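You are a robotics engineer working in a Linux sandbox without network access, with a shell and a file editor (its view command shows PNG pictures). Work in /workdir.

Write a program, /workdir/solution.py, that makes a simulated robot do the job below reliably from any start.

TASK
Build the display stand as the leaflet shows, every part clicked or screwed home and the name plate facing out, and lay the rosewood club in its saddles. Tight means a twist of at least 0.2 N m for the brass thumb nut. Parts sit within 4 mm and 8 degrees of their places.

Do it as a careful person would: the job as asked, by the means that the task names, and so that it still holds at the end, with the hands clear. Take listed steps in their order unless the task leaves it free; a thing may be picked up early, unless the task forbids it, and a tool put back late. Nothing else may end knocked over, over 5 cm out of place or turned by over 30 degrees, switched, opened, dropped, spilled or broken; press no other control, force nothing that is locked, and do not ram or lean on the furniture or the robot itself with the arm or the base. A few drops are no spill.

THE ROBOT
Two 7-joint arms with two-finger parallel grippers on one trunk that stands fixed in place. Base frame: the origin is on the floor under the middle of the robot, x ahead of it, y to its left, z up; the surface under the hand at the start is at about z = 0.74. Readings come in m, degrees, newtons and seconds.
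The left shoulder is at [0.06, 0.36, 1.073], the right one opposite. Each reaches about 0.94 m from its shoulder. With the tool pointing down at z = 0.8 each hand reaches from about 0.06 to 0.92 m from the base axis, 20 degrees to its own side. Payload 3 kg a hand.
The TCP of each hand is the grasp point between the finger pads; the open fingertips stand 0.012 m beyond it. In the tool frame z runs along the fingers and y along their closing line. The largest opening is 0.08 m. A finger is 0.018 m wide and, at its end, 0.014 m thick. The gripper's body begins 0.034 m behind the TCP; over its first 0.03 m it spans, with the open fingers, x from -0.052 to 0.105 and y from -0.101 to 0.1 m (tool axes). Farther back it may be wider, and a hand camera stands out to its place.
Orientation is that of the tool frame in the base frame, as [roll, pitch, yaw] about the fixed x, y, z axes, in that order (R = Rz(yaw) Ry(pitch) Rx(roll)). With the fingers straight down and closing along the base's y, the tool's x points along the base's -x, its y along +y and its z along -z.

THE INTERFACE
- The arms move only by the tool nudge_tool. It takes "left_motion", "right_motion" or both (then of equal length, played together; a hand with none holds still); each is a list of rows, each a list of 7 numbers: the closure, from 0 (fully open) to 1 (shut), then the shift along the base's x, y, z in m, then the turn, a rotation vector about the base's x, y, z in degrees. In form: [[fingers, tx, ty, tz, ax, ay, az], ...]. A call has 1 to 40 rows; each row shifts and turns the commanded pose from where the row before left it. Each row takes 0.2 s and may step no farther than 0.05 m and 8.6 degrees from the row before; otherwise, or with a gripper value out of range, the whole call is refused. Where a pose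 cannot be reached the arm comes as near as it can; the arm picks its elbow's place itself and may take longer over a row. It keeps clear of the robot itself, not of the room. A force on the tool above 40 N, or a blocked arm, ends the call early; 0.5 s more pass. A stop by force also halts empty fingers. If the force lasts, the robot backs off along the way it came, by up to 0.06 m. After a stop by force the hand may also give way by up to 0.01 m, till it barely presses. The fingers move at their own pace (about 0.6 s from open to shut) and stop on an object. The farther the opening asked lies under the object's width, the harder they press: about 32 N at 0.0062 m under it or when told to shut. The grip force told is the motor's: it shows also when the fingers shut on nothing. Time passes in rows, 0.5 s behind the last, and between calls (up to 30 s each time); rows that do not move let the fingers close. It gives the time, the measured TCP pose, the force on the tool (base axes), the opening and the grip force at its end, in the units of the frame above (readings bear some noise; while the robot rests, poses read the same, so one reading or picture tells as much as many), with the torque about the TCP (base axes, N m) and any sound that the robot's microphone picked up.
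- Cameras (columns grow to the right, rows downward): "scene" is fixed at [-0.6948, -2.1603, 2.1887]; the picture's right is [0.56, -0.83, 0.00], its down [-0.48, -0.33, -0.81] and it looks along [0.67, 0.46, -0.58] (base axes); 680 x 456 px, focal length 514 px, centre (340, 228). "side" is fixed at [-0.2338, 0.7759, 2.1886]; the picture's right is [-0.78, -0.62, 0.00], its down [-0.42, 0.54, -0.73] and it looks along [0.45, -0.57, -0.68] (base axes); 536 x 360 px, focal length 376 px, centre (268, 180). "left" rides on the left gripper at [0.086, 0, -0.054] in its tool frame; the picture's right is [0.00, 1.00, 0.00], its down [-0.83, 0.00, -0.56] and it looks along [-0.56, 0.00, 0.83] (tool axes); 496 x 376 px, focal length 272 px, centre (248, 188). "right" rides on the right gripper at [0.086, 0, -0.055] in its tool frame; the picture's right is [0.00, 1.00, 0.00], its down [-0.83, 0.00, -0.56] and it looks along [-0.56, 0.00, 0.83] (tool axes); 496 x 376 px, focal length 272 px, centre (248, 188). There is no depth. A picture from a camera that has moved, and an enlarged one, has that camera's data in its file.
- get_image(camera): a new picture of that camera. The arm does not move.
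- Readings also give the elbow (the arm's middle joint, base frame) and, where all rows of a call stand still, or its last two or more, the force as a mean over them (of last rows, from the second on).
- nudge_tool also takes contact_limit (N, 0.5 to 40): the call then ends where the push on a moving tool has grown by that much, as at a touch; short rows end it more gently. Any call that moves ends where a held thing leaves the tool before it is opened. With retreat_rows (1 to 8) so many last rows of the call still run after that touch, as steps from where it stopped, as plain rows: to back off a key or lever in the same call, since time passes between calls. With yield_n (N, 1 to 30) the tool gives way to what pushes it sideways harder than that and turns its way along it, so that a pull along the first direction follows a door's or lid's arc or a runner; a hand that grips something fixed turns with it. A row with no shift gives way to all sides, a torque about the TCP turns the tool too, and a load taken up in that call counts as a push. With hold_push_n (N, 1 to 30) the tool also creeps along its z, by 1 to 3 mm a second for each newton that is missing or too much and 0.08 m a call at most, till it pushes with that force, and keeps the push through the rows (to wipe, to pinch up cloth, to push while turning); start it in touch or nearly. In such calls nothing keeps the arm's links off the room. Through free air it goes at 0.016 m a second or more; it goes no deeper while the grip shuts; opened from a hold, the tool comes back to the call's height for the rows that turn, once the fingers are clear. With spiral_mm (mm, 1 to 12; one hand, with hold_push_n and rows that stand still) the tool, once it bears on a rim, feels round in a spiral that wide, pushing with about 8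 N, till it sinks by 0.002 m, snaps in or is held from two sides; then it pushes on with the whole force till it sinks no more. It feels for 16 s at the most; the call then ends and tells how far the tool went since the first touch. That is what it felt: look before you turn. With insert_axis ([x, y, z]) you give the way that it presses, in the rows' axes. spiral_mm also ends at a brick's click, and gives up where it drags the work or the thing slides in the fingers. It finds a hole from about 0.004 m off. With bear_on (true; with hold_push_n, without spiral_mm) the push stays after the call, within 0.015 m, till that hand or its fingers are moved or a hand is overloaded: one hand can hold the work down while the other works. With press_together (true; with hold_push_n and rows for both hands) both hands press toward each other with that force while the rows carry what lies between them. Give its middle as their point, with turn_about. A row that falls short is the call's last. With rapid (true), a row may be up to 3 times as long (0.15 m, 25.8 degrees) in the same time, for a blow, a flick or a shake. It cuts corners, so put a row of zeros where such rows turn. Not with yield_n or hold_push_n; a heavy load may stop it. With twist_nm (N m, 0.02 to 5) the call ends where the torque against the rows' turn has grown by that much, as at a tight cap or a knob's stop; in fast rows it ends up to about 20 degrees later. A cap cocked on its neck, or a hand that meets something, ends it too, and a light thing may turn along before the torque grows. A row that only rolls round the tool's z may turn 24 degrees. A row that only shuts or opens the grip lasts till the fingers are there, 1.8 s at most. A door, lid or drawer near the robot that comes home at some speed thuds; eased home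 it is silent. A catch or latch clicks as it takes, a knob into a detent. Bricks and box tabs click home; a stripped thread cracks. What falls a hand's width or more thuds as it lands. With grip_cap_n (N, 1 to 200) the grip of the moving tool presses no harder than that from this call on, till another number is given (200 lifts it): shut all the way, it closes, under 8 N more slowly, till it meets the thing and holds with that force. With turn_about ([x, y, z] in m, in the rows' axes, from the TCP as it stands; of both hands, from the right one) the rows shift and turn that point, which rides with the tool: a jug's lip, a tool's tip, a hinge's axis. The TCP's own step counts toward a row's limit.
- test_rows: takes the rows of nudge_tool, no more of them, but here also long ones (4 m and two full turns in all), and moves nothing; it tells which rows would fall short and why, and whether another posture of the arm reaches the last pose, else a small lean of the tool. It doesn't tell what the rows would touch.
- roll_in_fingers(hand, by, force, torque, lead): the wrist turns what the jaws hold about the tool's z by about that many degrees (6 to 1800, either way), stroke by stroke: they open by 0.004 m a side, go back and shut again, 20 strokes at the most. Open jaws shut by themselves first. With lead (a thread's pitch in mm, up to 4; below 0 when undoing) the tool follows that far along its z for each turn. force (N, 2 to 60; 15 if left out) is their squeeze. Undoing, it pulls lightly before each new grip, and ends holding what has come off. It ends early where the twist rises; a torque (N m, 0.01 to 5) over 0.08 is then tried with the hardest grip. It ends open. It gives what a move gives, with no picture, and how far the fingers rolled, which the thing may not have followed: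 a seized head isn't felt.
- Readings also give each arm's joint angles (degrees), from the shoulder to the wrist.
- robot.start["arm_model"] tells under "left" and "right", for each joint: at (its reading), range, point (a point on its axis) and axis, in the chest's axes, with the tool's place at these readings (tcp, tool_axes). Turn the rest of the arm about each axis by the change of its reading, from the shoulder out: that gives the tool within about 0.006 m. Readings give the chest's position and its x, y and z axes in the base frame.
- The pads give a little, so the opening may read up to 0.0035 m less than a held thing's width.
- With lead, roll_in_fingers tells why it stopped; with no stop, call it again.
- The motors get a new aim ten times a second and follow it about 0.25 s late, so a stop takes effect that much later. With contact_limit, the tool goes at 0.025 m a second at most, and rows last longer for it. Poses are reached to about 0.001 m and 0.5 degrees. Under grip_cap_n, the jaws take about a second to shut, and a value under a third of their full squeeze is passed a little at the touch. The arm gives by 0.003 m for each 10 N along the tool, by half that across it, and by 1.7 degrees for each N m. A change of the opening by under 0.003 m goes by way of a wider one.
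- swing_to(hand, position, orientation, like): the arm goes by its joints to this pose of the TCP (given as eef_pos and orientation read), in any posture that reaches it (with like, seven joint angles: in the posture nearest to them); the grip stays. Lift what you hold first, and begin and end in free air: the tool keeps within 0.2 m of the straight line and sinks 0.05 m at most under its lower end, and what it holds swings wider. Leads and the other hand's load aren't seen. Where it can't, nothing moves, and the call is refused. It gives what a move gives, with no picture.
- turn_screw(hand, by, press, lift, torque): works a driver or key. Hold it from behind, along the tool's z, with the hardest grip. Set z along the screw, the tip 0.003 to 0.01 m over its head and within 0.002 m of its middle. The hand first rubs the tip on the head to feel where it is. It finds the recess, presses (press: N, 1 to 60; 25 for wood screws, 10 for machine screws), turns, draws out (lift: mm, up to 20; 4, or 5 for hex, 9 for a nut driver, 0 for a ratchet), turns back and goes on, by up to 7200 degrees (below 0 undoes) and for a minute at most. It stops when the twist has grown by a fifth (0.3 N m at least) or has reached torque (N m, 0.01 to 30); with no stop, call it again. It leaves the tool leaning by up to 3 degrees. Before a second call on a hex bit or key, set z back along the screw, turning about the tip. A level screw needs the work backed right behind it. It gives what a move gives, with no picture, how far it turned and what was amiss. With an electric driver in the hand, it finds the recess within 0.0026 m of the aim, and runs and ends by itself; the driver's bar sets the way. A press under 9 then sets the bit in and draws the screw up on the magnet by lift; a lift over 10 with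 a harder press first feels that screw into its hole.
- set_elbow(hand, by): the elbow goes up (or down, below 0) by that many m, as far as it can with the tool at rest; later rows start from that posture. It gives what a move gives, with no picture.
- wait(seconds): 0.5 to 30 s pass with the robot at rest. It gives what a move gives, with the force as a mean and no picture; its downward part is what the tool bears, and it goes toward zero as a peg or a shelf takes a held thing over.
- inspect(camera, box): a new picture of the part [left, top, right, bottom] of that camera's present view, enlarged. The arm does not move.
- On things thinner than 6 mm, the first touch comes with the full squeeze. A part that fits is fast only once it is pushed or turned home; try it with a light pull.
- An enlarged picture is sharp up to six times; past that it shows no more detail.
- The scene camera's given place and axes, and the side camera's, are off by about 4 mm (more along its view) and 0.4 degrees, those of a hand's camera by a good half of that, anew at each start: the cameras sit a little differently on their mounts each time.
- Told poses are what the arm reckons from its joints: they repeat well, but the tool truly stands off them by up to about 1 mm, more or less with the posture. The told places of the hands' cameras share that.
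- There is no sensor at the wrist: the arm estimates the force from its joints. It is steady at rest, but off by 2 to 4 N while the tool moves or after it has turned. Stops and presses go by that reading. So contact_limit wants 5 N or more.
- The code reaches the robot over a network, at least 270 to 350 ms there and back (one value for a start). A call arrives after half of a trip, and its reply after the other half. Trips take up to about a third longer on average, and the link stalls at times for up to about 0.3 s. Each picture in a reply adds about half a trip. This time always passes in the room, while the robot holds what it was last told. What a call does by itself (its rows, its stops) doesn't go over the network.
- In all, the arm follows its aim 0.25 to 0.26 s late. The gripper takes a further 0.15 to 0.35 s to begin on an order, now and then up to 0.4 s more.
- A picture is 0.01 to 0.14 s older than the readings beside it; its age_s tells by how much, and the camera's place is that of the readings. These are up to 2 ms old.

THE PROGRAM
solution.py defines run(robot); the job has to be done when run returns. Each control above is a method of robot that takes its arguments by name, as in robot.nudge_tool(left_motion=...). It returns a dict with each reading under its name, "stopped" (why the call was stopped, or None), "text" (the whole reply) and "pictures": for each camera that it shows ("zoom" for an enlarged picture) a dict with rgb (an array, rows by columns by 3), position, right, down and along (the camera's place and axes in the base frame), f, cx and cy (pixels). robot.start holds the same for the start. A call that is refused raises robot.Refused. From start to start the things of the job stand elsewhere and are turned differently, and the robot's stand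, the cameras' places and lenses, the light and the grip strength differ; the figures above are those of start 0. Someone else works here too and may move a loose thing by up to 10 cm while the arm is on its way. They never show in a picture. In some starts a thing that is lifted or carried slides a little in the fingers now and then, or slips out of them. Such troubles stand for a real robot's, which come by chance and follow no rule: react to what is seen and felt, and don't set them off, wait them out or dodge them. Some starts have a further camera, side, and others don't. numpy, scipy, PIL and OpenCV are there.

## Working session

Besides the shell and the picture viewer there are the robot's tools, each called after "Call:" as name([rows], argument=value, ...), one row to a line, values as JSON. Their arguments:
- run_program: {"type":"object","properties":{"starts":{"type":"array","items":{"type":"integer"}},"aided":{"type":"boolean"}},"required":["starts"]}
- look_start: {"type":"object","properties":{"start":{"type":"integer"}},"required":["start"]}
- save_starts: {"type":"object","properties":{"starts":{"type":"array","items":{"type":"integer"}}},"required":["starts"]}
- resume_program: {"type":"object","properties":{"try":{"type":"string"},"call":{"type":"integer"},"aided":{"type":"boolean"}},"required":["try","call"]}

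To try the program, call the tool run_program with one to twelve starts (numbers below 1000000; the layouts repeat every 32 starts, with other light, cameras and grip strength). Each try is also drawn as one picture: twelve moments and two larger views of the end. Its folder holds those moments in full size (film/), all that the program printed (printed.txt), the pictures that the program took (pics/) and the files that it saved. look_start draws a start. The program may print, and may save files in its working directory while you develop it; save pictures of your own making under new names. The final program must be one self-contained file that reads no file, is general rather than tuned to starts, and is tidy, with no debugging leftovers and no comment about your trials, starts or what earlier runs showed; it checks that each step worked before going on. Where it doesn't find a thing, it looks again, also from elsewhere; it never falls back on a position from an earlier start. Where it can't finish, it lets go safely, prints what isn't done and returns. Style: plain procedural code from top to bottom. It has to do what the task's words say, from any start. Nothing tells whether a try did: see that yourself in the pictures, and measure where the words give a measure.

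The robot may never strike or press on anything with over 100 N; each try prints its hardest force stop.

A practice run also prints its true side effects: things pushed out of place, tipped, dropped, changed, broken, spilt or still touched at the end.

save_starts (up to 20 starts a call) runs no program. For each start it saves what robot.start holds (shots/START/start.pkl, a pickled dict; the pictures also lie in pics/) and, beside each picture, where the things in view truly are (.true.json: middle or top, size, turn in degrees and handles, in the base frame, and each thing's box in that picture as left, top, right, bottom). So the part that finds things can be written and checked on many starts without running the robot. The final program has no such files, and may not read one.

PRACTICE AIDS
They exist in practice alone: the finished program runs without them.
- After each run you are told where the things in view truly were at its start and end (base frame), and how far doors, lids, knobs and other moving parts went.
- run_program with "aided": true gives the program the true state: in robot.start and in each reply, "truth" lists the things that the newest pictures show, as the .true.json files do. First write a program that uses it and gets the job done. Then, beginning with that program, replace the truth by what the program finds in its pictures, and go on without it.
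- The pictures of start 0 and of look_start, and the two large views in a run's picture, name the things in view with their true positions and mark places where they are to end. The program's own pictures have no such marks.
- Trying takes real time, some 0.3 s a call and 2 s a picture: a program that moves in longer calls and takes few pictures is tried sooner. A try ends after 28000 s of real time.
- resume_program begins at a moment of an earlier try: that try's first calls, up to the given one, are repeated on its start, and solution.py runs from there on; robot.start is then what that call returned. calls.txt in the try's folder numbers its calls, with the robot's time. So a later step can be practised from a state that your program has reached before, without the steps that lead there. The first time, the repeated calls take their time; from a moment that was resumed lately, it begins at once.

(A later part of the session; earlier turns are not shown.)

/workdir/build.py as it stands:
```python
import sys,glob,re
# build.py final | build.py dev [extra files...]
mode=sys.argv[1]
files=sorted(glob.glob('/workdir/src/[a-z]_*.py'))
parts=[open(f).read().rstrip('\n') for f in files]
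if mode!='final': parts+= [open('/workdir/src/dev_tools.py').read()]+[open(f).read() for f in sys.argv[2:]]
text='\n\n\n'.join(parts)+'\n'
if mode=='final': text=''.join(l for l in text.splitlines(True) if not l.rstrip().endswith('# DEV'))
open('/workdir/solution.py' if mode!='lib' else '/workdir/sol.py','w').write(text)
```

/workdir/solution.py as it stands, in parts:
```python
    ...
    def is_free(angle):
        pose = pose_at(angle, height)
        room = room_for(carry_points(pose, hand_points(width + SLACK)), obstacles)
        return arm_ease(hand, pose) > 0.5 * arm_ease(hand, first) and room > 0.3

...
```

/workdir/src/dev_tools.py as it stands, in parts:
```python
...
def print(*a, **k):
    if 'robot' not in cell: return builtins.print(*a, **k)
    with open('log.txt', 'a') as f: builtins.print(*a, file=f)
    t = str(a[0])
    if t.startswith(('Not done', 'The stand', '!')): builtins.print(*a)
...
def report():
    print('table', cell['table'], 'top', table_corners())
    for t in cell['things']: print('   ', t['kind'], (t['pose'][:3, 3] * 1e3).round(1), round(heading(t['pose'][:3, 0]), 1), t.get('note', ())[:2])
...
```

```bash
cd /workdir && cat src/h_*.py
```

```text
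# ---------------------------------------------------------------- handling the parts

LEAD = 0.0015  # how far a nut goes down its stud in one turn


def holds(hand, width):
    return max(width - 0.007, 0.002) < finger_gap(hand) < width + 0.004


def clear_of(hand, part, pose):
    """The tool's pose, drawn back upward till the fingertips are just above the part."""
    away = unit(UP - pose[:3, 1] * pose[2, 1])
    tips = carry_points(pose, finger_points(finger_gap(hand)))[:, 2].min()
    top = min(corners(part)[:, 2].max(), pose[2, 3] + 0.025)
    return shifted(pose, max(top + 0.006 - tips, 0.012) * away)


def backed_off(pose, distance):
    return shifted(pose, -distance * pose[:3, 2])


def refuse(hand, place):
    cell['refused'].append((hand, place))
    return False


def can_carry_out(plan):
    """Tests the arms' whole ways, and bars the stance where one would fall short."""
    hand, grip = plan['hand'], plan['grip']
    source, target = plan['source'] @ grip['pose'], plan['target'] @ grip['pose']
    way = route(hand, tool(hand), source) + [source]
    if not can_follow(hand, way):
        return refuse(hand, source)
    if not can_follow(hand, way + route(hand, source, target, [grip['load']]) + [target]):
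        return refuse(hand, target)
    if plan['aim'] != 'other hand':
        return True
    taker, place = other_hand(hand), plan['target'] @ plan['taken']['pose']
    return can_follow(taker, route(taker, tool(taker), backed_off(place, 0.14)) + [place]) or refuse(taker, place)


def workable_plan(kind, seat):
    for attempt in range(25):
        plans = itertools.chain([choose_plan(things_of(kind), seat)], map(righting_plan, things_of(kind)))
        plan = next(filter(None, plans), None)
        if plan is None:
            return None
        park(other_hand(plan['hand']))
        if np.abs(reading(plan['hand'], 'joint angles')[2]) > 45 or attempt == 3 or plan['aim'] == 'other hand':
            park(plan['hand'])
        if can_carry_out(plan):
            return plan
    return None


def in_hand(plan):
    """Tells whether the part is still held, and goes looking for it if it has slipped out."""
    hand, part = plan['hand'], plan['part']
    if 'held' in part and not holds(hand, plan['grip']['width']):
        print('! SLIPPED', part['kind'], cell['robot'].n, tool(hand)[:3, 3], finger_gap(hand))  # DEV
        del part['held']
        find_again(part, middle(part))
    return 'held' in part


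def pick_up(plan):
    """Looks at the part from afar and from close by, grips it and lifts it; tells whether it is in the hand."""
    hand, part, grip = plan['hand'], plan['part'], plan['grip']
    spin, planned = inverse(part['pose']) @ plan['source'], plan['source'] @ grip['pose']
    ask_gap(hand, grip['width'] + SLACK)
    if not travel(hand, planned):
        return refuse(hand, planned)
    for close in (False, True):
        if not still_there(hand, part):
            found = find_again(part, middle(part), part['pose'])
            if found and 'examined' in part and apart(found['pose'], part['pose']) < 0.002:
                found['faint'] = True
            return False
        place = part['pose'] @ spin @ grip['pose']
        if apart(place, planned) > 0.005 or np.linalg.norm(turn_between(place, planned)) > 12:
            return False
        move(hand, place if close else clear_of(hand, part, place), pace=0.003 if close else 0.005, contact_limit=7)
    if apart(tool(hand), place) < 0.0025:
        set_gap(hand, 0)
    if not holds(hand, grip['width']):
        set_gap(hand, grip['width'] + SLACK)
        move(hand, clear_of(hand, part, tool(hand)), pace=0.005)
        find_again(part, middle(part), part['pose'])
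        return refuse(hand, planned)
    part.update(hand=hand, held=inverse(tool(hand)) @ part['pose'] @ spin)
    move(hand, shifted(tool(hand), 0.025 * UP), pace=0.008, settle=0)
    return in_hand(plan)


def carry_to(plan, pose):
    """Carries the part to above a pose; tells whether it has come there."""
    for _ in range(2):
        arrived = travel(plan['hand'], pose @ inverse(plan['part']['held']))
        if not in_hand(plan) or arrived:
            break
    return arrived and 'held' in plan['part']


def let_go(plan):
    hand, part = plan['hand'], plan['part']
    del part['held']
    set_gap(hand, plan['grip']['width'] + SLACK)
    move(hand, clear_of(hand, part, tool(hand)), pace=0.008)


def lower(hand, goal):
    """Lowers the tool gently till it meets something; gives its height above the goal."""
    move(hand, shifted(goal, -0.004 * UP), pace=0.002, settle=0, contact_limit=6)
    return tool(hand)[2, 3] - goal[2, 3]


def set_aside(plan):
    """Puts the part down on the table: where the plan has it wait, or else where there is room, or where it was."""
    hand, part = plan['hand'], plan['part']
    elsewhere = itertools.islice(resting_places(part, hand, plan['grip'], plan['rest'], 0.3), 0, 24, 6)
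    for spot in itertools.chain([plan['target']] * (plan['aim'] == 'table'), elsewhere, [plan['source']]):
        if carry_to(plan, spot):
            sight_held(part, take_view(hand, corners(part, 0.012)))
            goal = spot @ inverse(part['held'])
            move(hand, shifted(goal, 0.01 * UP), pace=0.005, contact_limit=6)
            if lower(hand, goal) < 0.006 and in_hand(plan):
                let_go(plan)
                if lean(part['pose']) > 4:
                    find_again(part, middle(part))
                else:
                    part['pose'] = frame((*part['pose'][:2, 3], spot[2, 3]), turn('z', heading(part['pose'][:3, 0])))
        if not in_hand(plan):
            return


def hand_over(plan):
    """Holds the part out to the other hand, which takes it by its top and stands it on the table."""
    giver, taker, part, grip = plan['hand'], other_hand(plan['hand']), plan['part'], plan['taken']
    sight_held(part, take_view(giver, corners(part, 0.012)))
    if not carry_to(plan, plan['target']):
        return
    ask_gap(taker, grip['width'] + SLACK)
    arrived = move(taker, *route(taker, tool(taker), backed_off(part['pose'] @ grip['pose'], 0.14)))
    for distance in 0.08, 0.04, 0:
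        arrived = arrived and holds(giver, plan['grip']['width'])
        if arrived:
            fingers = hand_as_thing(tool(giver), finger_gap(giver))
            sight_held(part, take_view(taker, corners(part, 0.012)), [fingers])
            arrived = move(taker, backed_off(part['pose'] @ grip['pose'], distance), pace=0.005, contact_limit=7)
    if arrived and set_gap(taker, 0) and holds(taker, grip['width']):
        part.update(hand=taker, held=inverse(tool(taker)) @ part['pose'])
        plan.update(hand=taker, grip=grip, rest=np.eye(3))
    else:
        refuse(giver, plan['source'] @ plan['grip']['pose'])
    free = other_hand(plan['hand'])
    set_gap(free, max(finger_gap(free), cell['opening'][free]) + SLACK)
    move(free, backed_off(tool(free), 0.13), pace=0.01)


def turned_about(pose, point, degrees):
    return frame(point, turn('z', degrees)) @ frame(-point) @ pose


def screw_tight(plan, home):
    """Runs the nut down its stud to its home, stroke by stroke; tells whether it has come down there."""
    hand, part, width = plan['hand'], plan['part'], plan['grip']['width']
    first, axis, obstacles = tool(hand), part['pose'][:3, 3], others_than(part)
    height = part['pose'][2, 3] - home[2, 3]

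    def pose_at(angle, sink):
        return shifted(turned_about(first, axis, angle), -min(sink, height) * UP)

    def is_free(angle):
        pose = pose_at(angle, height)
        room = room_for(carry_points(pose, hand_points(width + SLACK)), obstacles)
        return arm_ease(hand, pose) > 0.5 * arm_ease(hand, first) and room > 0.3

    def stroke(start, end, sink, further, **options):
        count = abs(end - start) // 7 + 2
        poses = map(pose_at, np.linspace(start, end, count)[1:], np.linspace(sink, sink + further, count)[1:])
        return move(hand, *poses, **options)

    ahead, behind = (max([0, *itertools.takewhile(lambda step: is_free(way * step), range(10, 101, 10))]) for way in (-1, 1))
    print('    strokes', ahead, behind, round(height * 1e3, 1))  # DEV
    ahead, sink, gain = -ahead, 0, (ahead + behind) / 360 * LEAD
    if not gain:
        return False
    for attempt in range(3):
        stroke(behind - 6 if attempt else 0, behind, sink, 0, grip_cap_n=22)
        for _ in range(int(((height if attempt == 0 else 0.002) + 2 * LEAD) / gain) + 1):
            stroke(behind, ahead, sink, gain, settle=1)
            sink += gain
            set_gap(hand, width + 0.007)
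            stroke(ahead, behind, sink, 0)
            set_gap(hand, 0)
            if not in_hand(plan):
                return False
        nudge(hand, still_rows(hand, 4), grip_cap_n=200)
        stroke(behind, behind - 6, sink, 0)
        print('    last twist', reading(hand, 'wrist_torque'), reading(hand, 'grasp_force'))  # DEV
        set_gap(hand, width + 0.007)
        views = [take_view(hand, corners(part, 0.012))]
        pose, share = fit(dict(part, pose=home), views, obstacles, (0.4, 0.4, 4, 0.01, 0.01, 0.01), (4, 2.5, 1.5, 1),
                          [frame(rise * MM * UP) for rise in (3, 6, 9)])
        note('screwed', dict(part, pose=home), pose, share, share, views)  # DEV
        set_gap(hand, 0)
        if share < 0.3 or pose[2, 3] - home[2, 3] < 0.0015:
            return True
    return False


def push_home(plan, goal):
    """Lowers the part into its seat, feels for the hole if it meets the rim, and presses; tells whether it is in."""
    hand, model, since = plan['hand'], plan['part']['model'], cell['clicks']
    height = lower(hand, goal)
    print('    lowered', ((tool(hand) - goal)[:3, 3] * 1e3).round(1))  # DEV
    if plan['part']['kind'] == 'club':
        return height < 0.007
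    if height > 0.003:
        nudge(hand, still_rows(hand, 3), hold_push_n=8, spiral_mm=3, insert_axis=[0, 0, -1])
    for force in 14, 25:
        if tool(hand)[2, 3] - goal[2, 3] < 0.005 and holds(hand, plan['grip']['width']):
            move(hand, shifted(tool(hand), -0.01 * UP), pace=0.002, settle=0, contact_limit=force)
        print('    pressed', ((tool(hand) - goal)[:3, 3] * 1e3).round(1))  # DEV
        if cell['clicks'] > since if model['clicks'] else tool(hand)[2, 3] - goal[2, 3] < 0.0025:
            return True
    return tool(hand)[2, 3] - goal[2, 3] < 0.0015


def bring_home(plan, seat, depth):
    """Sights the held part over its seat (given in the stand's frame), and pushes or screws it home."""
    hand, part, stand = plan['hand'], plan['part'], cell['stand']
    if not carry_to(plan, stand['pose'] @ seat):
        return False
    view = take_view(hand)
    sight_held(part, view)
    if not sight_stand([view]):
        return False
    for _ in range(3):
        move(hand, shifted(stand['pose'] @ seat @ inverse(part['held']), (depth + 0.01) * UP), pace=0.008)
        if not in_hand(plan):
            return False
        around = np.vstack([corners(part, 0.008), corners(dict(part, pose=stand['pose'] @ seat), 0.006)])
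        views = [take_view(hand), take_view(hand, around)]
        sight_held(part, views[1])
        sight_stand(views)
        goal = stand['pose'] @ seat @ inverse(part['held'])
        move(hand, shifted(goal, (depth + 0.003) * UP), pace=0.003, contact_limit=8)
        if part['kind'] != 'nut':
            home = push_home(plan, goal)
            if not in_hand(plan) or home:
                return 'held' in part
        elif abs(lower(hand, shifted(goal, depth * UP))) < 0.0025:
            return in_hand(plan) and screw_tight(plan, stand['pose'] @ seat)
        move(hand, shifted(tool(hand), 0.008 * UP), pace=0.004)
    return False


def is_seated(hand, part, seat):
    """Looks at a part that has been let go, from several sides if in doubt, and tells whether it sits in its seat."""
    sight_stand([take_view(hand)])
    part['pose'] = home = cell['stand']['pose'] @ seat
    views, spin = [take_view(hand, corners(part, 0.012))], min(3, spin_doubt(part['model']))
    pose, share = fit(part, views, others_than(part), (3, 3, 2, 2, 2, spin), (5, 3, 1.5, 1))
    note('seated', part, pose, share, share, views)  # DEV
    if share < 0.4 or apart(pose, home) > 0.0025 or lean(pose) > 4 or part['kind'] == 'club':
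        found = find_again(part, middle(part), home)
        if not found:
            return False
        error = inverse(home) @ found['pose']
        spun = abs(wrap(heading(error[:3, 0]), part['model']['period'])) if part['model']['period'] else 0
        if np.linalg.norm(middle(found) - middle(part)) > 0.0035 or max(lean(error), spun) > 7:
            return False
        part = found
    cell['things'] = others_than(part)
    return True


def join_stand(kind, foot):
    """From now on a part of this kind counts as a piece of the stand."""
    stand, pieces = cell['stand']['model'], SHAPES[kind]
    edges, solids = (np.c_[rows[:, :3] + foot, rows[:, 3:]] for rows in (pieces['edges'], pieces['solids']))
    cell['stand']['model'] = shape([stand['edges'], edges], np.vstack([stand['solids'], solids]),
                                   stand['stuff'], stand['marks'], 360, floors=stand['floors'])


def mount(kind, foot, depth):
    """Carries out one step of the leaflet; tells whether the part is in its place."""
    cell['refused'] = []
    for _ in range(16):
        snapshot()  # DEV
        if not things_of(kind) and not look_for(kind):
            return False
        part = things_of(kind)[0]
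        if kind in ('plate', 'club') and 'examined' not in part:
            find_again(part, middle(part), part['pose'])
            continue
        plan = workable_plan(kind, cell['stand']['pose'] @ frame(foot))
        if plan is None:
            return False
        hand, part, seat = plan['hand'], plan['part'], inverse(cell['stand']['pose']) @ plan['target']
        print('  plan', hand, plan['aim'], round(plan['cost'], 2), plan['source'][:3, 3], tool_angles(hand, plan['source'] @ plan['grip']['pose']).round(), plan['target'][:3, 3], tool_angles(hand, plan['target'] @ plan['grip']['pose']).round(), round(lean(plan['target'])))  # DEV
        if not pick_up(plan):
            continue
        if plan['aim'] == 'other hand':
            hand_over(plan)
        elif plan['aim'] == 'seat' and bring_home(plan, seat, depth):
            let_go(plan)
            if is_seated(hand, part, seat):
                return True
        if in_hand(plan):
            set_aside(plan)
            if 'held' in part:
                return False
            if plan['aim'] == 'seat':
                survey_again()
    return False


def run(robot):
    chest = np.array(robot.start['chest position'])
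    cell.update(robot=robot, reading=robot.start, things=[], done=[], refused=[], clicks=0, table=0.74, mount={}, lens={},
                opening=dict.fromkeys(HANDS, WIDEST), shoulder={hand: chest + (0.06, 0.36 * SIDE[hand], 0) for hand in HANDS})
    if survey():
        build()
    finish()


def build():
    for kind, foot, depth in STEPS[len(cell['done']):]:
        print('STEP', kind, foot, cell['reading']['time_s'])  # DEV
        if not mount(kind, np.array(foot) * MM, depth * MM):
            break
        join_stand(kind, np.array(foot) * MM)
        cell['done'].append((kind, foot, depth))


def finish():
    for hand in HANDS:
        park(hand)
    left = [kind for kind, _, _ in STEPS[len(cell['done']):]]
    print('Not done: ' + ', '.join(left) if left else 'The stand is built and the club is on it.')
```

```bash
cd /workdir && sed -i "s/print('table', cell\['table'\], 'top', table_corners())/print('table', cell['table'], 'top', cell['table top'][:, 0].min(0), cell['table top'][:, 0].max(0))/" src/dev_tools.py && cat > lint.py <<'EOF'
import sys, symtable, builtins, ast
src = open(sys.argv[1] if len(sys.argv) > 1 else 'solution.py').read()
top = symtable.symtable(src, 'x', 'exec')
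defined = {s.get_name() for s in top.get_symbols() if s.is_assigned() or s.is_imported() or s.is_namespace()}
used = set()
def walk(t, path):
    for s in t.get_symbols():
        if s.is_referenced() and (s.is_global() or t is top):
            used.add(s.get_name())
            if s.get_name() not in defined and not hasattr(builtins, s.get_name()): print('UNDEFINED', path, s.get_name())
        if t is not top and s.is_local() and s.get_name() in defined and '-v' in sys.argv: print('shadow', path, s.get_name())
        if t is not top and s.is_local() and not s.is_referenced() and s.get_name() != '_' and not s.get_name().startswith('.'):
            if not any(c_uses(c, s.get_name()) for c in t.get_children()): print('unused local', path, s.get_name())
    for c in t.get_children(): walk(c, path + '.' + c.get_name())
def c_uses(t, n):
    return any(s.get_name() == n and s.is_free() for s in t.get_symbols()) or any(c_uses(c, n) for c in t.get_children())
walk(top, '')
print('unused globals', sorted(defined - used))
# call arity
tree = ast.parse(src)
sigs = {}
for n in tree.body:
    if isinstance(n, ast.FunctionDef):
        if n.name in sigs: print('REDEFINED', n.name)
        sigs[n.name] = n.args
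for n in ast.walk(tree):
    if isinstance(n, ast.Call) and isinstance(n.func, ast.Name) and n.func.id in sigs and not any(isinstance(a, ast.Starred) for a in n.args):
        a = sigs[n.func.id]; names = [x.arg for x in a.args]
        need = len(names) - len(a.defaults); got = len(n.args) + sum(k.arg in names[:need] for k in n.keywords)
        if got < need or (len(n.args) > len(names) and not a.vararg): print('ARITY', n.lineno, n.func.id)
print('long lines', [i + 1 for i, l in enumerate(src.split('\n')) if len(l) > 120 and not l.endswith('DEV')][:60])
EOF
python build.py dev && python lint.py solution.py -v
```

```text
shadow .rim x
unused local .rim x
shadow .rim y
unused local .rim y
shadow .rim z
unused local .rim z
unused local .rim width
unused local .rim depth
unused local .rim up
unused local .rim rounding
shadow .rim corners
unused local .rim corners
unused local .rim walls
shadow .posts x
unused local .posts x
shadow .posts y
unused local .posts y
unused local .posts low
unused local .posts high
unused local .posts width
unused local .posts depth
unused local .posts rounding
shadow .posts spots
shadow .ring x
shadow .ring y
shadow .ring z
unused local .tube places
unused local .tube radii
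unused local .tube upper
shadow .ball x
shadow .ball y
shadow .ball z
shadow .block x
shadow .block y
shadow .drum x
shadow .drum y
shadow .bead x
shadow .bead y
shadow .bead z
shadow .distance_to x
shadow .distance_to y
shadow .distance_to z
shadow .round_spots z
shadow .leaflet_shape x
shadow .leaflet_shape z
shadow .leaflet_shape y
shadow .brass_tray_shape y
shadow .brass_tray_shape x
shadow .pillar_tray_shape x
shadow .pillar_tray_shape y
shadow .panel_shape x
unused local .plate_shape field
shadow .plate_shape z
shadow .plate_shape x
shadow .pillar_shape z
shadow .saddle_shape y
unused local .things_of kind
unused local .others_than things
shadow .command.genexpr line
shadow .take_view middle
shadow .sample spots
shadow .search_edges span
shadow .search_edges middle
shadow .fit nudge
unused local .fit.shown_at pose
shadow .corrected_mount mount
unused local .calibrate tip
shadow .match_pattern x
shadow .match_pattern y
unused local .candidates step
unused local .search chart
unused local .recognise chart
unused local .recognise floors
unused local .hand_as_thing gap
unused local .obstacles_for pose
unused local .best_move part
unused local .best_move targets
unused local .loose_grips level
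unused local .toppling_plans hand
unused local .load_of hand
unused local .lookouts rows
shadow .lookouts x
shadow .lookouts y
unused local .run chest
unused local .Spy __init__
unused local .Spy __getattr__
unused local .trace known
shadow .truth_things z
unused local .draw T
unused globals ['draw', 'montage', 'restore', 'shot', 'time', 'truth_things']
REDEFINED run
long lines [612, 824, 958, 1011, 1110, 1143, 1191, 1371, 1422, 1475, 1666, 1805, 1806, 1830, 1841, 1843, 1861, 1862, 1863, 1865, 1874, 1886, 1891, 1894, 1900, 1907, 1910, 1911]
```

Call:
run_program(starts=[75,77], aided=true)

```text
start 75: the program crashed; ended at 182 s after 86 calls; force stops 0; side effects: none; picture: runs/022_start75/film.png
truly, at the start (base frame, m): walnut plinth middle [0.683, 0.131, 0.764], turned -95.0 degrees; red leather panel middle [0.636, -0.175, 0.755], turned -1.0 degrees; wooden token middle [0.422, 0.525, 0.751], turned -162.0 degrees; silver washer middle [0.839, -0.195, 0.744], turned -29.0 degrees; name plate middle [0.493, 0.502, 0.764], turned -90.0 degrees; silver washer middle [0.655, -0.282, 0.748], turned -157.0 degrees; rosewood club middle [0.482, 0.151, 0.774], turned -89.0 degrees; slim pillar middle [0.532, 0.518, 0.781], turned -5.0 degrees; brass thumb nut middle [0.716, -0.379, 0.748], turned 142.0 degrees; brass thumb nut middle [0.484, -0.157, 0.752], turned 137.0 degrees; stout pillar middle [0.723, 0.467, 0.782], turned -90.0 degrees; small saddle middle [0.643, 0.62, 0.752], turned -106.0 degrees; silver concho middle [0.584, -0.236, 0.757], turned -104.0 degrees; large saddle middle [0.623, 0.47, 0.756], turned -90.0 degrees; brass tray middle [0.61, -0.217, 0.747], turned -91.0 degrees; pillar tray middle [0.608, 0.502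, 0.748], turned -90.0 degrees
truly, at the end (base frame, m): walnut plinth middle [0.683, 0.131, 0.764], turned -95.0 degrees; red leather panel middle [0.695, 0.13, 0.768], turned -95.0 degrees; wooden token middle [0.422, 0.525, 0.751], turned -162.0 degrees; silver washer middle [0.839, -0.195, 0.744], turned -29.0 degrees; silver washer middle [0.661, -0.283, 0.752], turned -145.0 degrees; rosewood club middle [0.482, 0.151, 0.774], turned -89.0 degrees; slim pillar middle [0.532, 0.518, 0.781], turned -5.0 degrees; brass thumb nut middle [0.484, -0.157, 0.752], turned 137.0 degrees; stout pillar middle [0.723, 0.467, 0.782], turned -90.0 degrees; small saddle middle [0.643, 0.62, 0.752], turned -106.0 degrees; silver concho middle [0.584, -0.236, 0.757], turned -104.0 degrees; large saddle middle [0.623, 0.47, 0.756], turned -90.0 degrees; brass tray middle [0.61, -0.217, 0.747], turned -91.0 degrees; pillar tray middle [0.608, 0.502, 0.748], turned -90.0 degrees; leaflet middle [0.916, 0.128, 0.873], turned -84.0 degrees
! SLIPPED washer 86 [ 0.662  -0.2161  0.8509] 0.0
Traceback (most recent call last):
  File "solution.py", line 1856, in run
    real_run(Spy(robot))
    ~~~~~~~~^^^^^^^^^^^^
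  File "solution.py", line 1808, in run
    build()
    ~~~~~^^
  File "solution.py", line 1815, in build
    if not mount(kind, np.array(foot) * MM, depth * MM):
           ~~~~~^^^^^^^^^^^^^^^^^^^^^^^^^^^^^^^^^^^^^^^
  File "solution.py", line 1790, in mount
    elif plan['aim'] == 'seat' and bring_home(plan, seat, depth):
                                   ~~~~~~~~~~^^^^^^^^^^^^^^^^^^^
  File "solution.py", line 1716, in bring_home
    if not carry_to(plan, stand['pose'] @ seat):
           ~~~~~~~~^^^^^^^^^^^^^^^^^^^^^^^^^^^^
  File "solution.py", line 1582, in carry_to
    if not in_hand(plan) or arrived:
           ~~~~~~~^^^^^^
  File "solution.py", line 1545, in in_hand
    find_again(part, middle(part))
    ~~~~~~~~~~^^^^^^^^^^^^^^^^^^^^
  File "solution.py", line 1435, in find_again
    found = examine(part['kind'], place, guess)
  File "solution.py", line 1401, in examine
    hand, poses = vantage_poses(place, span(model))
                  ~~~~~~~~~~~~~^^^^^^^^^^^^^^^^^^^^
  File "solution.py", line 1286, in vantage_poses
    options[hand] += [(pose, unit(eye - place))] * (arm_ease(hand, pose) > 0.8)
                     ~~~~~~~~~~~~~~~~~~~~~~~~~~~~^~~~~~~~~~~~~~~~~~~~~~~~~~~~~~
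TypeError: can't multiply sequence by non-int of type 'numpy.bool'

start 77: the program crashed; ended at 146 s after 64 calls; force stops 0; side effects: stand concho on the floor; picture: runs/022_start77/film.png
truly, at the start (base frame, m): walnut plinth middle [0.813, 0.146, 0.764], turned -91.0 degrees; red leather panel middle [0.786, -0.178, 0.755], turned 0.0 degrees; wooden token middle [0.875, 0.637, 0.751], turned -156.0 degrees; silver washer middle [0.688, -0.384, 0.744], turned -53.0 degrees; name plate middle [0.643, 0.502, 0.764], turned -90.0 degrees; silver washer middle [0.763, -0.342, 0.744], turned 70.0 degrees; rosewood club middle [0.658, 0.14, 0.774], turned -90.0 degrees; slim pillar middle [0.694, 0.479, 0.781], turned 95.0 degrees; brass thumb nut middle [0.579, -0.127, 0.748], turned 69.0 degrees; brass thumb nut middle [0.618, -0.19, 0.752], turned -48.0 degrees; silver concho middle [0.571, 0.004, 0.753], turned 33.0 degrees; stout pillar middle [0.934, 0.218, 0.777], turned -16.0 degrees; small saddle middle [0.639, 0.629, 0.752], turned -87.0 degrees; silver concho middle [0.562, -0.241, 0.753], turned -176.0 degrees; large saddle middle [0.773, 0.47, 0.756], turned -90.0 degrees; brass tray middle [0.761, -0.22, 0.747], turned -90.0 degrees
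truly, at the end (base frame, m): walnut plinth middle [0.813, 0.146, 0.764], turned -91.0 degrees; red leather panel middle [0.564, -0.011, 0.744], turned 50.0 degrees; wooden token middle [0.875, 0.637, 0.751], turned -156.0 degrees; silver washer middle [0.688, -0.384, 0.744], turned -53.0 degrees; name plate middle [0.643, 0.502, 0.764], turned -90.0 degrees; silver washer middle [0.763, -0.342, 0.744], turned 70.0 degrees; rosewood club middle [0.658, 0.14, 0.774], turned -90.0 degrees; slim pillar middle [0.694, 0.479, 0.781], turned 95.0 degrees; brass thumb nut middle [0.579, -0.127, 0.748], turned 69.0 degrees; brass thumb nut middle [0.618, -0.19, 0.752], turned -48.0 degrees; silver concho middle [0.292, 0.387, 0.302], turned 17.0 degrees; stout pillar middle [0.934, 0.218, 0.777], turned -16.0 degrees; small saddle middle [0.639, 0.629, 0.752], turned -87.0 degrees; large saddle middle [0.773, 0.47, 0.756], turned -90.0 degrees; brass tray middle [0.761, -0.22, 0.747], turned -90.0 degrees
! SLIPPED panel 64 [ 0.6287 -0.0478  0.8535] 0.0
Traceback (most recent call last):
  File "solution.py", line 1856, in run
    real_run(Spy(robot))
    ~~~~~~~~^^^^^^^^^^^^
  File "solution.py", line 1808, in run
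    build()
    ~~~~~^^
  File "solution.py", line 1815, in build
    if not mount(kind, np.array(foot) * MM, depth * MM):
           ~~~~~^^^^^^^^^^^^^^^^^^^^^^^^^^^^^^^^^^^^^^^
  File "solution.py", line 1795, in mount
    set_aside(plan)
    ~~~~~~~~~^^^^^^
  File "solution.py", line 1605, in set_aside
    if carry_to(plan, spot):
       ~~~~~~~~^^^^^^^^^^^^
  File "solution.py", line 1582, in carry_to
    if not in_hand(plan) or arrived:
           ~~~~~~~^^^^^^
  File "solution.py", line 1545, in in_hand
    find_again(part, middle(part))
    ~~~~~~~~~~^^^^^^^^^^^^^^^^^^^^
  File "solution.py", line 1435, in find_again
    found = examine(part['kind'], place, guess)
  File "solution.py", line 1401, in examine
    hand, poses = vantage_poses(place, span(model))
                  ~~~~~~~~~~~~~^^^^^^^^^^^^^^^^^^^^
  File "solution.py", line 1286, in vantage_poses
    options[hand] += [(pose, unit(eye - place))] * (arm_ease(hand, pose) > 0.8)
                     ~~~~~~~~~~~~~~~~~~~~~~~~~~~~^~~~~~~~~~~~~~~~~~~~~~~~~~~~~~
TypeError: can't multiply sequence by non-int of type 'numpy.bool'
```

View /workdir/runs/022_start77/film.png

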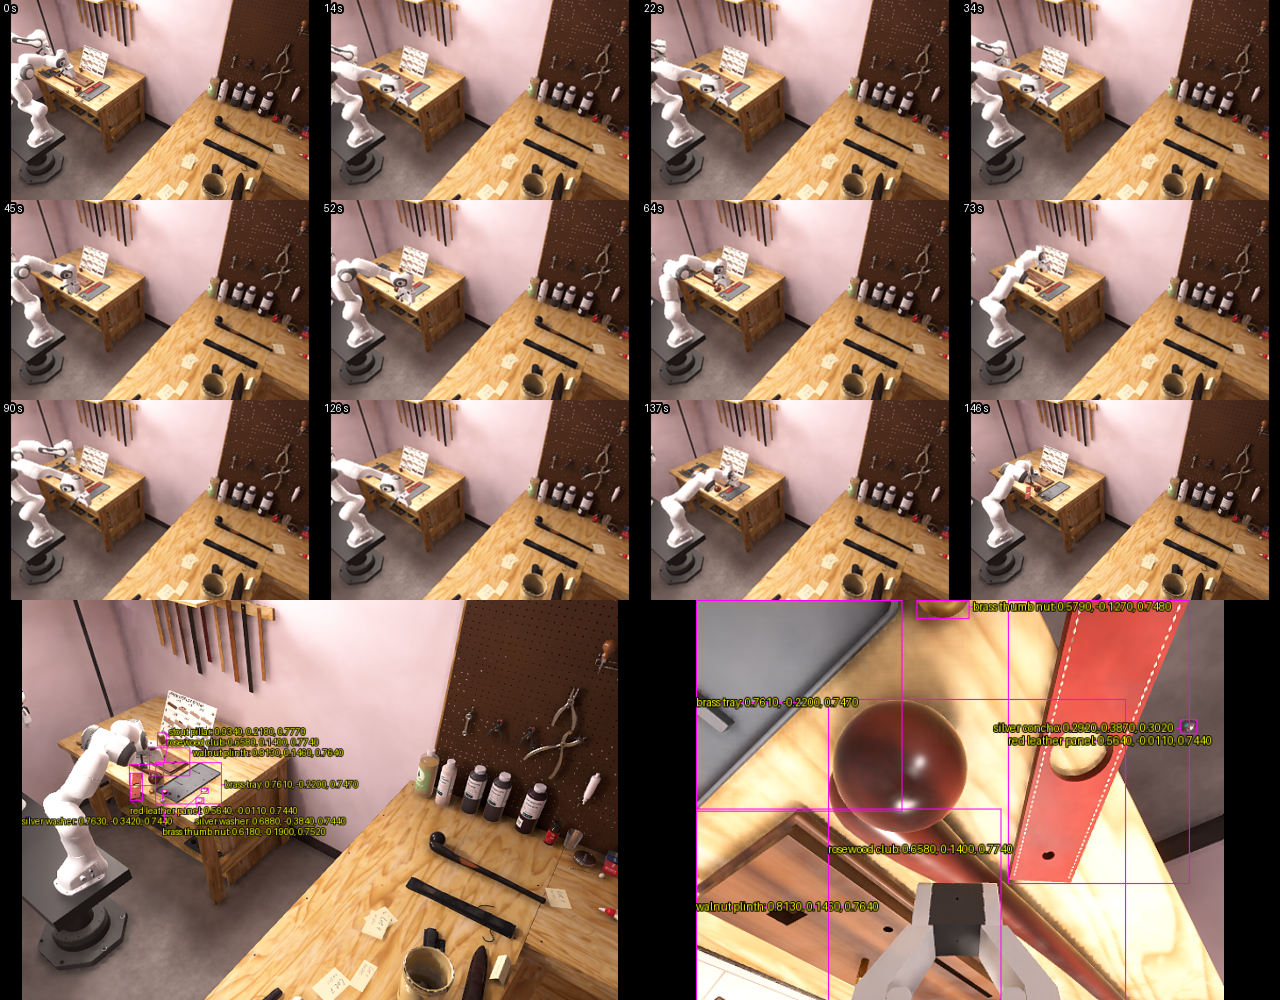

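```bash
cd /workdir && cat runs/022_start77/log.txt | cut -c1-260; cat runs/022_start75/log.txt | cut -c1-260 | tail -32
```

```text
table 0.7402525144648155 top [ 0.488 -0.508] [1.22  0.772]
    plinth [814.  145.5 764.3] -91.0 (0.51, 0.74)
    leaflet [1081.4  102.4  740.3] -89.0 (0.84, 0.98)
    club [658.1 141.1 740.3] -90.3 (0.82, 0.94)
    panel [ 785.8 -177.8  751.3] 0.2 (0.81, 0.87)
    pillar tray [758.8 503.2 740.3] -90.6 (0.68, 0.7)
    brass tray [ 760.4 -219.2  740.3] -89.6 (0.51, 0.69)
    washer [ 762.9 -342.   740.3] -0.0 (0.81, 0.99)
    nut [ 617.1 -190.1  744.3] 0.0 (0.76, 0.96)
    small saddle [639.1 628.9 740.3] 92.6 (0.66, 0.95)
    washer [ 687.2 -383.9  740.3] -0.0 (0.8, 0.94)
    token [875.  636.8 740.3] -157.0 (0.69, 0.94)
    concho [ 561.3 -240.7  740.3] 0.0 (0.71, 0.93)
    large saddle [773.3 469.6 744.3] 89.8 (0.82, 0.9)
    plate [643.9 502.1 744.3] -90.3 (0.93, 0.88)
    concho [571.3   3.4 740.3] 0.0 (0.7, 0.84)
    nut [ 578.9 -127.   740.3] 0.0 (0.61, 0.82)
    slim pillar [694.4 478.5 744.3] 93.6 (0.69, 0.77)
    stout pillar [934.3 217.6 740.3] 160.9 (0.48, 0.74)
STEP panel (0, 12, 0) 96.6
   snapshot 53 
  plan right table 1.54 [ 0.7858 -0.1778  0.7513] [0. 0. 0.] [0.523  0.038  0.7403] [90. -0.  0.] 0
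      look panel v25 share 0.90 rating 0.90 moved [-0.   0.6 -0.4] [-0.   0.  -0.1]
      look panel v26 share 0.87 rating 0.87 moved [ 0.2 -0.2 -0.4] [0.  0.  0.1]
    #61 139.5 nudge r contac=7 [ 786.2 -176.7  765.1] F [-0.2 -0.2  1. ] gap 61.0 | stopped in row 7 (right hand): TOUCH
    #64 146.3 nudge r  [628.7 -47.8 853.5] F [-0.4 -0.8 -1.1] gap 0.0 | heard: thud stopped in row 13 (right hand): the held thing left the tool
! SLIPPED panel 64 [ 0.6287 -0.0478  0.8535] 0.0
    token [422.7 525.  740.1] -161.1 (0.83, 0.95)
    nut [ 484.8 -156.8  744.1] 0.0 (0.87, 0.92)
    concho [ 456.  -381.7  740.1] 0.0 (0.66, 0.92)
    washer [ 839.6 -195.4  740.1] -0.0 (0.74, 0.9)
    plate [493.4 501.9 744.1] -90.4 (0.91, 0.9)
    washer [ 655.3 -282.   744.1] 0.0 (0.81, 0.87)
    small saddle [644.5 620.2 740.1] 74.0 (0.63, 0.85)
    slim pillar [532.4 517.9 744.1] 174.6 (0.69, 0.81)
    stout pillar [723.2 466.3 744.1] 89.2 (0.76, 0.76)
    concho [ 584.3 -235.3  744.1] -0.0 (0.56, 0.75)
STEP panel (0, 12, 0) 91.8
   snapshot 53 
  plan left seat 0.12 [ 0.6365 -0.1752  0.7511] [-1. 10. -0.] [0.6949 0.1302 0.7641] [-95.  10.   0.] 0
      look panel v25 share 0.79 rating 0.79 moved [ 1.8  0.3 -0.2] [-0.  0.  0.]
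      look panel v26 share 0.62 rating 0.62 moved [ 0.7 -0.2 -0.6] [-0.   0.  -0.2]
      held panel v27 share 0.82 rating 0.82 moved [ 1.2 -0.1 -0.9] [ 0.2 -0.3  0.2]
      held panel v29 share 0.82 rating 0.82 moved [ 0.2  0.  -0. ] [0.2 0.  0.1]
      stand plinth v29 share 0.70 rating 0.70 moved [ 1.  -0.8 -1.3] [ 0.  -0.3 -0.1]
    #69 147.5 nudge l contac=6 [694.2 131.3 779.2] F [-1.6 -0.9 -0.7] gap 50.9 | stopped in row 16 (left hand): TOUCH
    lowered [-0.2 -0.1 -0.1]
    #70 149.6 nudge l contac=14 [694.2 131.6 779.2] F [0.9 0.3 1.5] gap 50.9 | stopped in row 6 (left hand): TOUCH
    pressed [-0.2  0.2 -0.1]
        truth red leather panel [0.695, 0.13, 0.768] yaw -95.0 tilt 0
      stand plinth v30 share 0.64 rating 0.64 moved [-0.1 -0.   0.2] [-0.1 -0.  -0.1]
      seated panel v31 share 0.89 rating 0.89 moved [-0.3  0.3 -0. ] [ 0.1 -0.1  0.3]
STEP washer (85, 12, 8) 152.6
   snapshot 74 
  plan right seat 0.08 [ 0.6553 -0.282   0.7441] [75. -0. -0.] [0.6862 0.0447 0.7714] [85. -0.  0.] 0
      look washer v32 share 0.58 rating 0.58 moved [-0.2  0.1  0. ] [-0.  0. -0.]
      look washer v33 share 0.65 rating 0.65 moved [-0.2 -0.6 -0. ] [-0. -0.  0.]
    #86 181.4 nudge r  [ 662.  -216.1  850.9] F [ 1.8  0.1 -0.8] gap 0.0 | stopped in row 8 (right hand): the held thing left the tool
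! SLIPPED washer 86 [ 0.662  -0.2161  0.8509] 0.0
```

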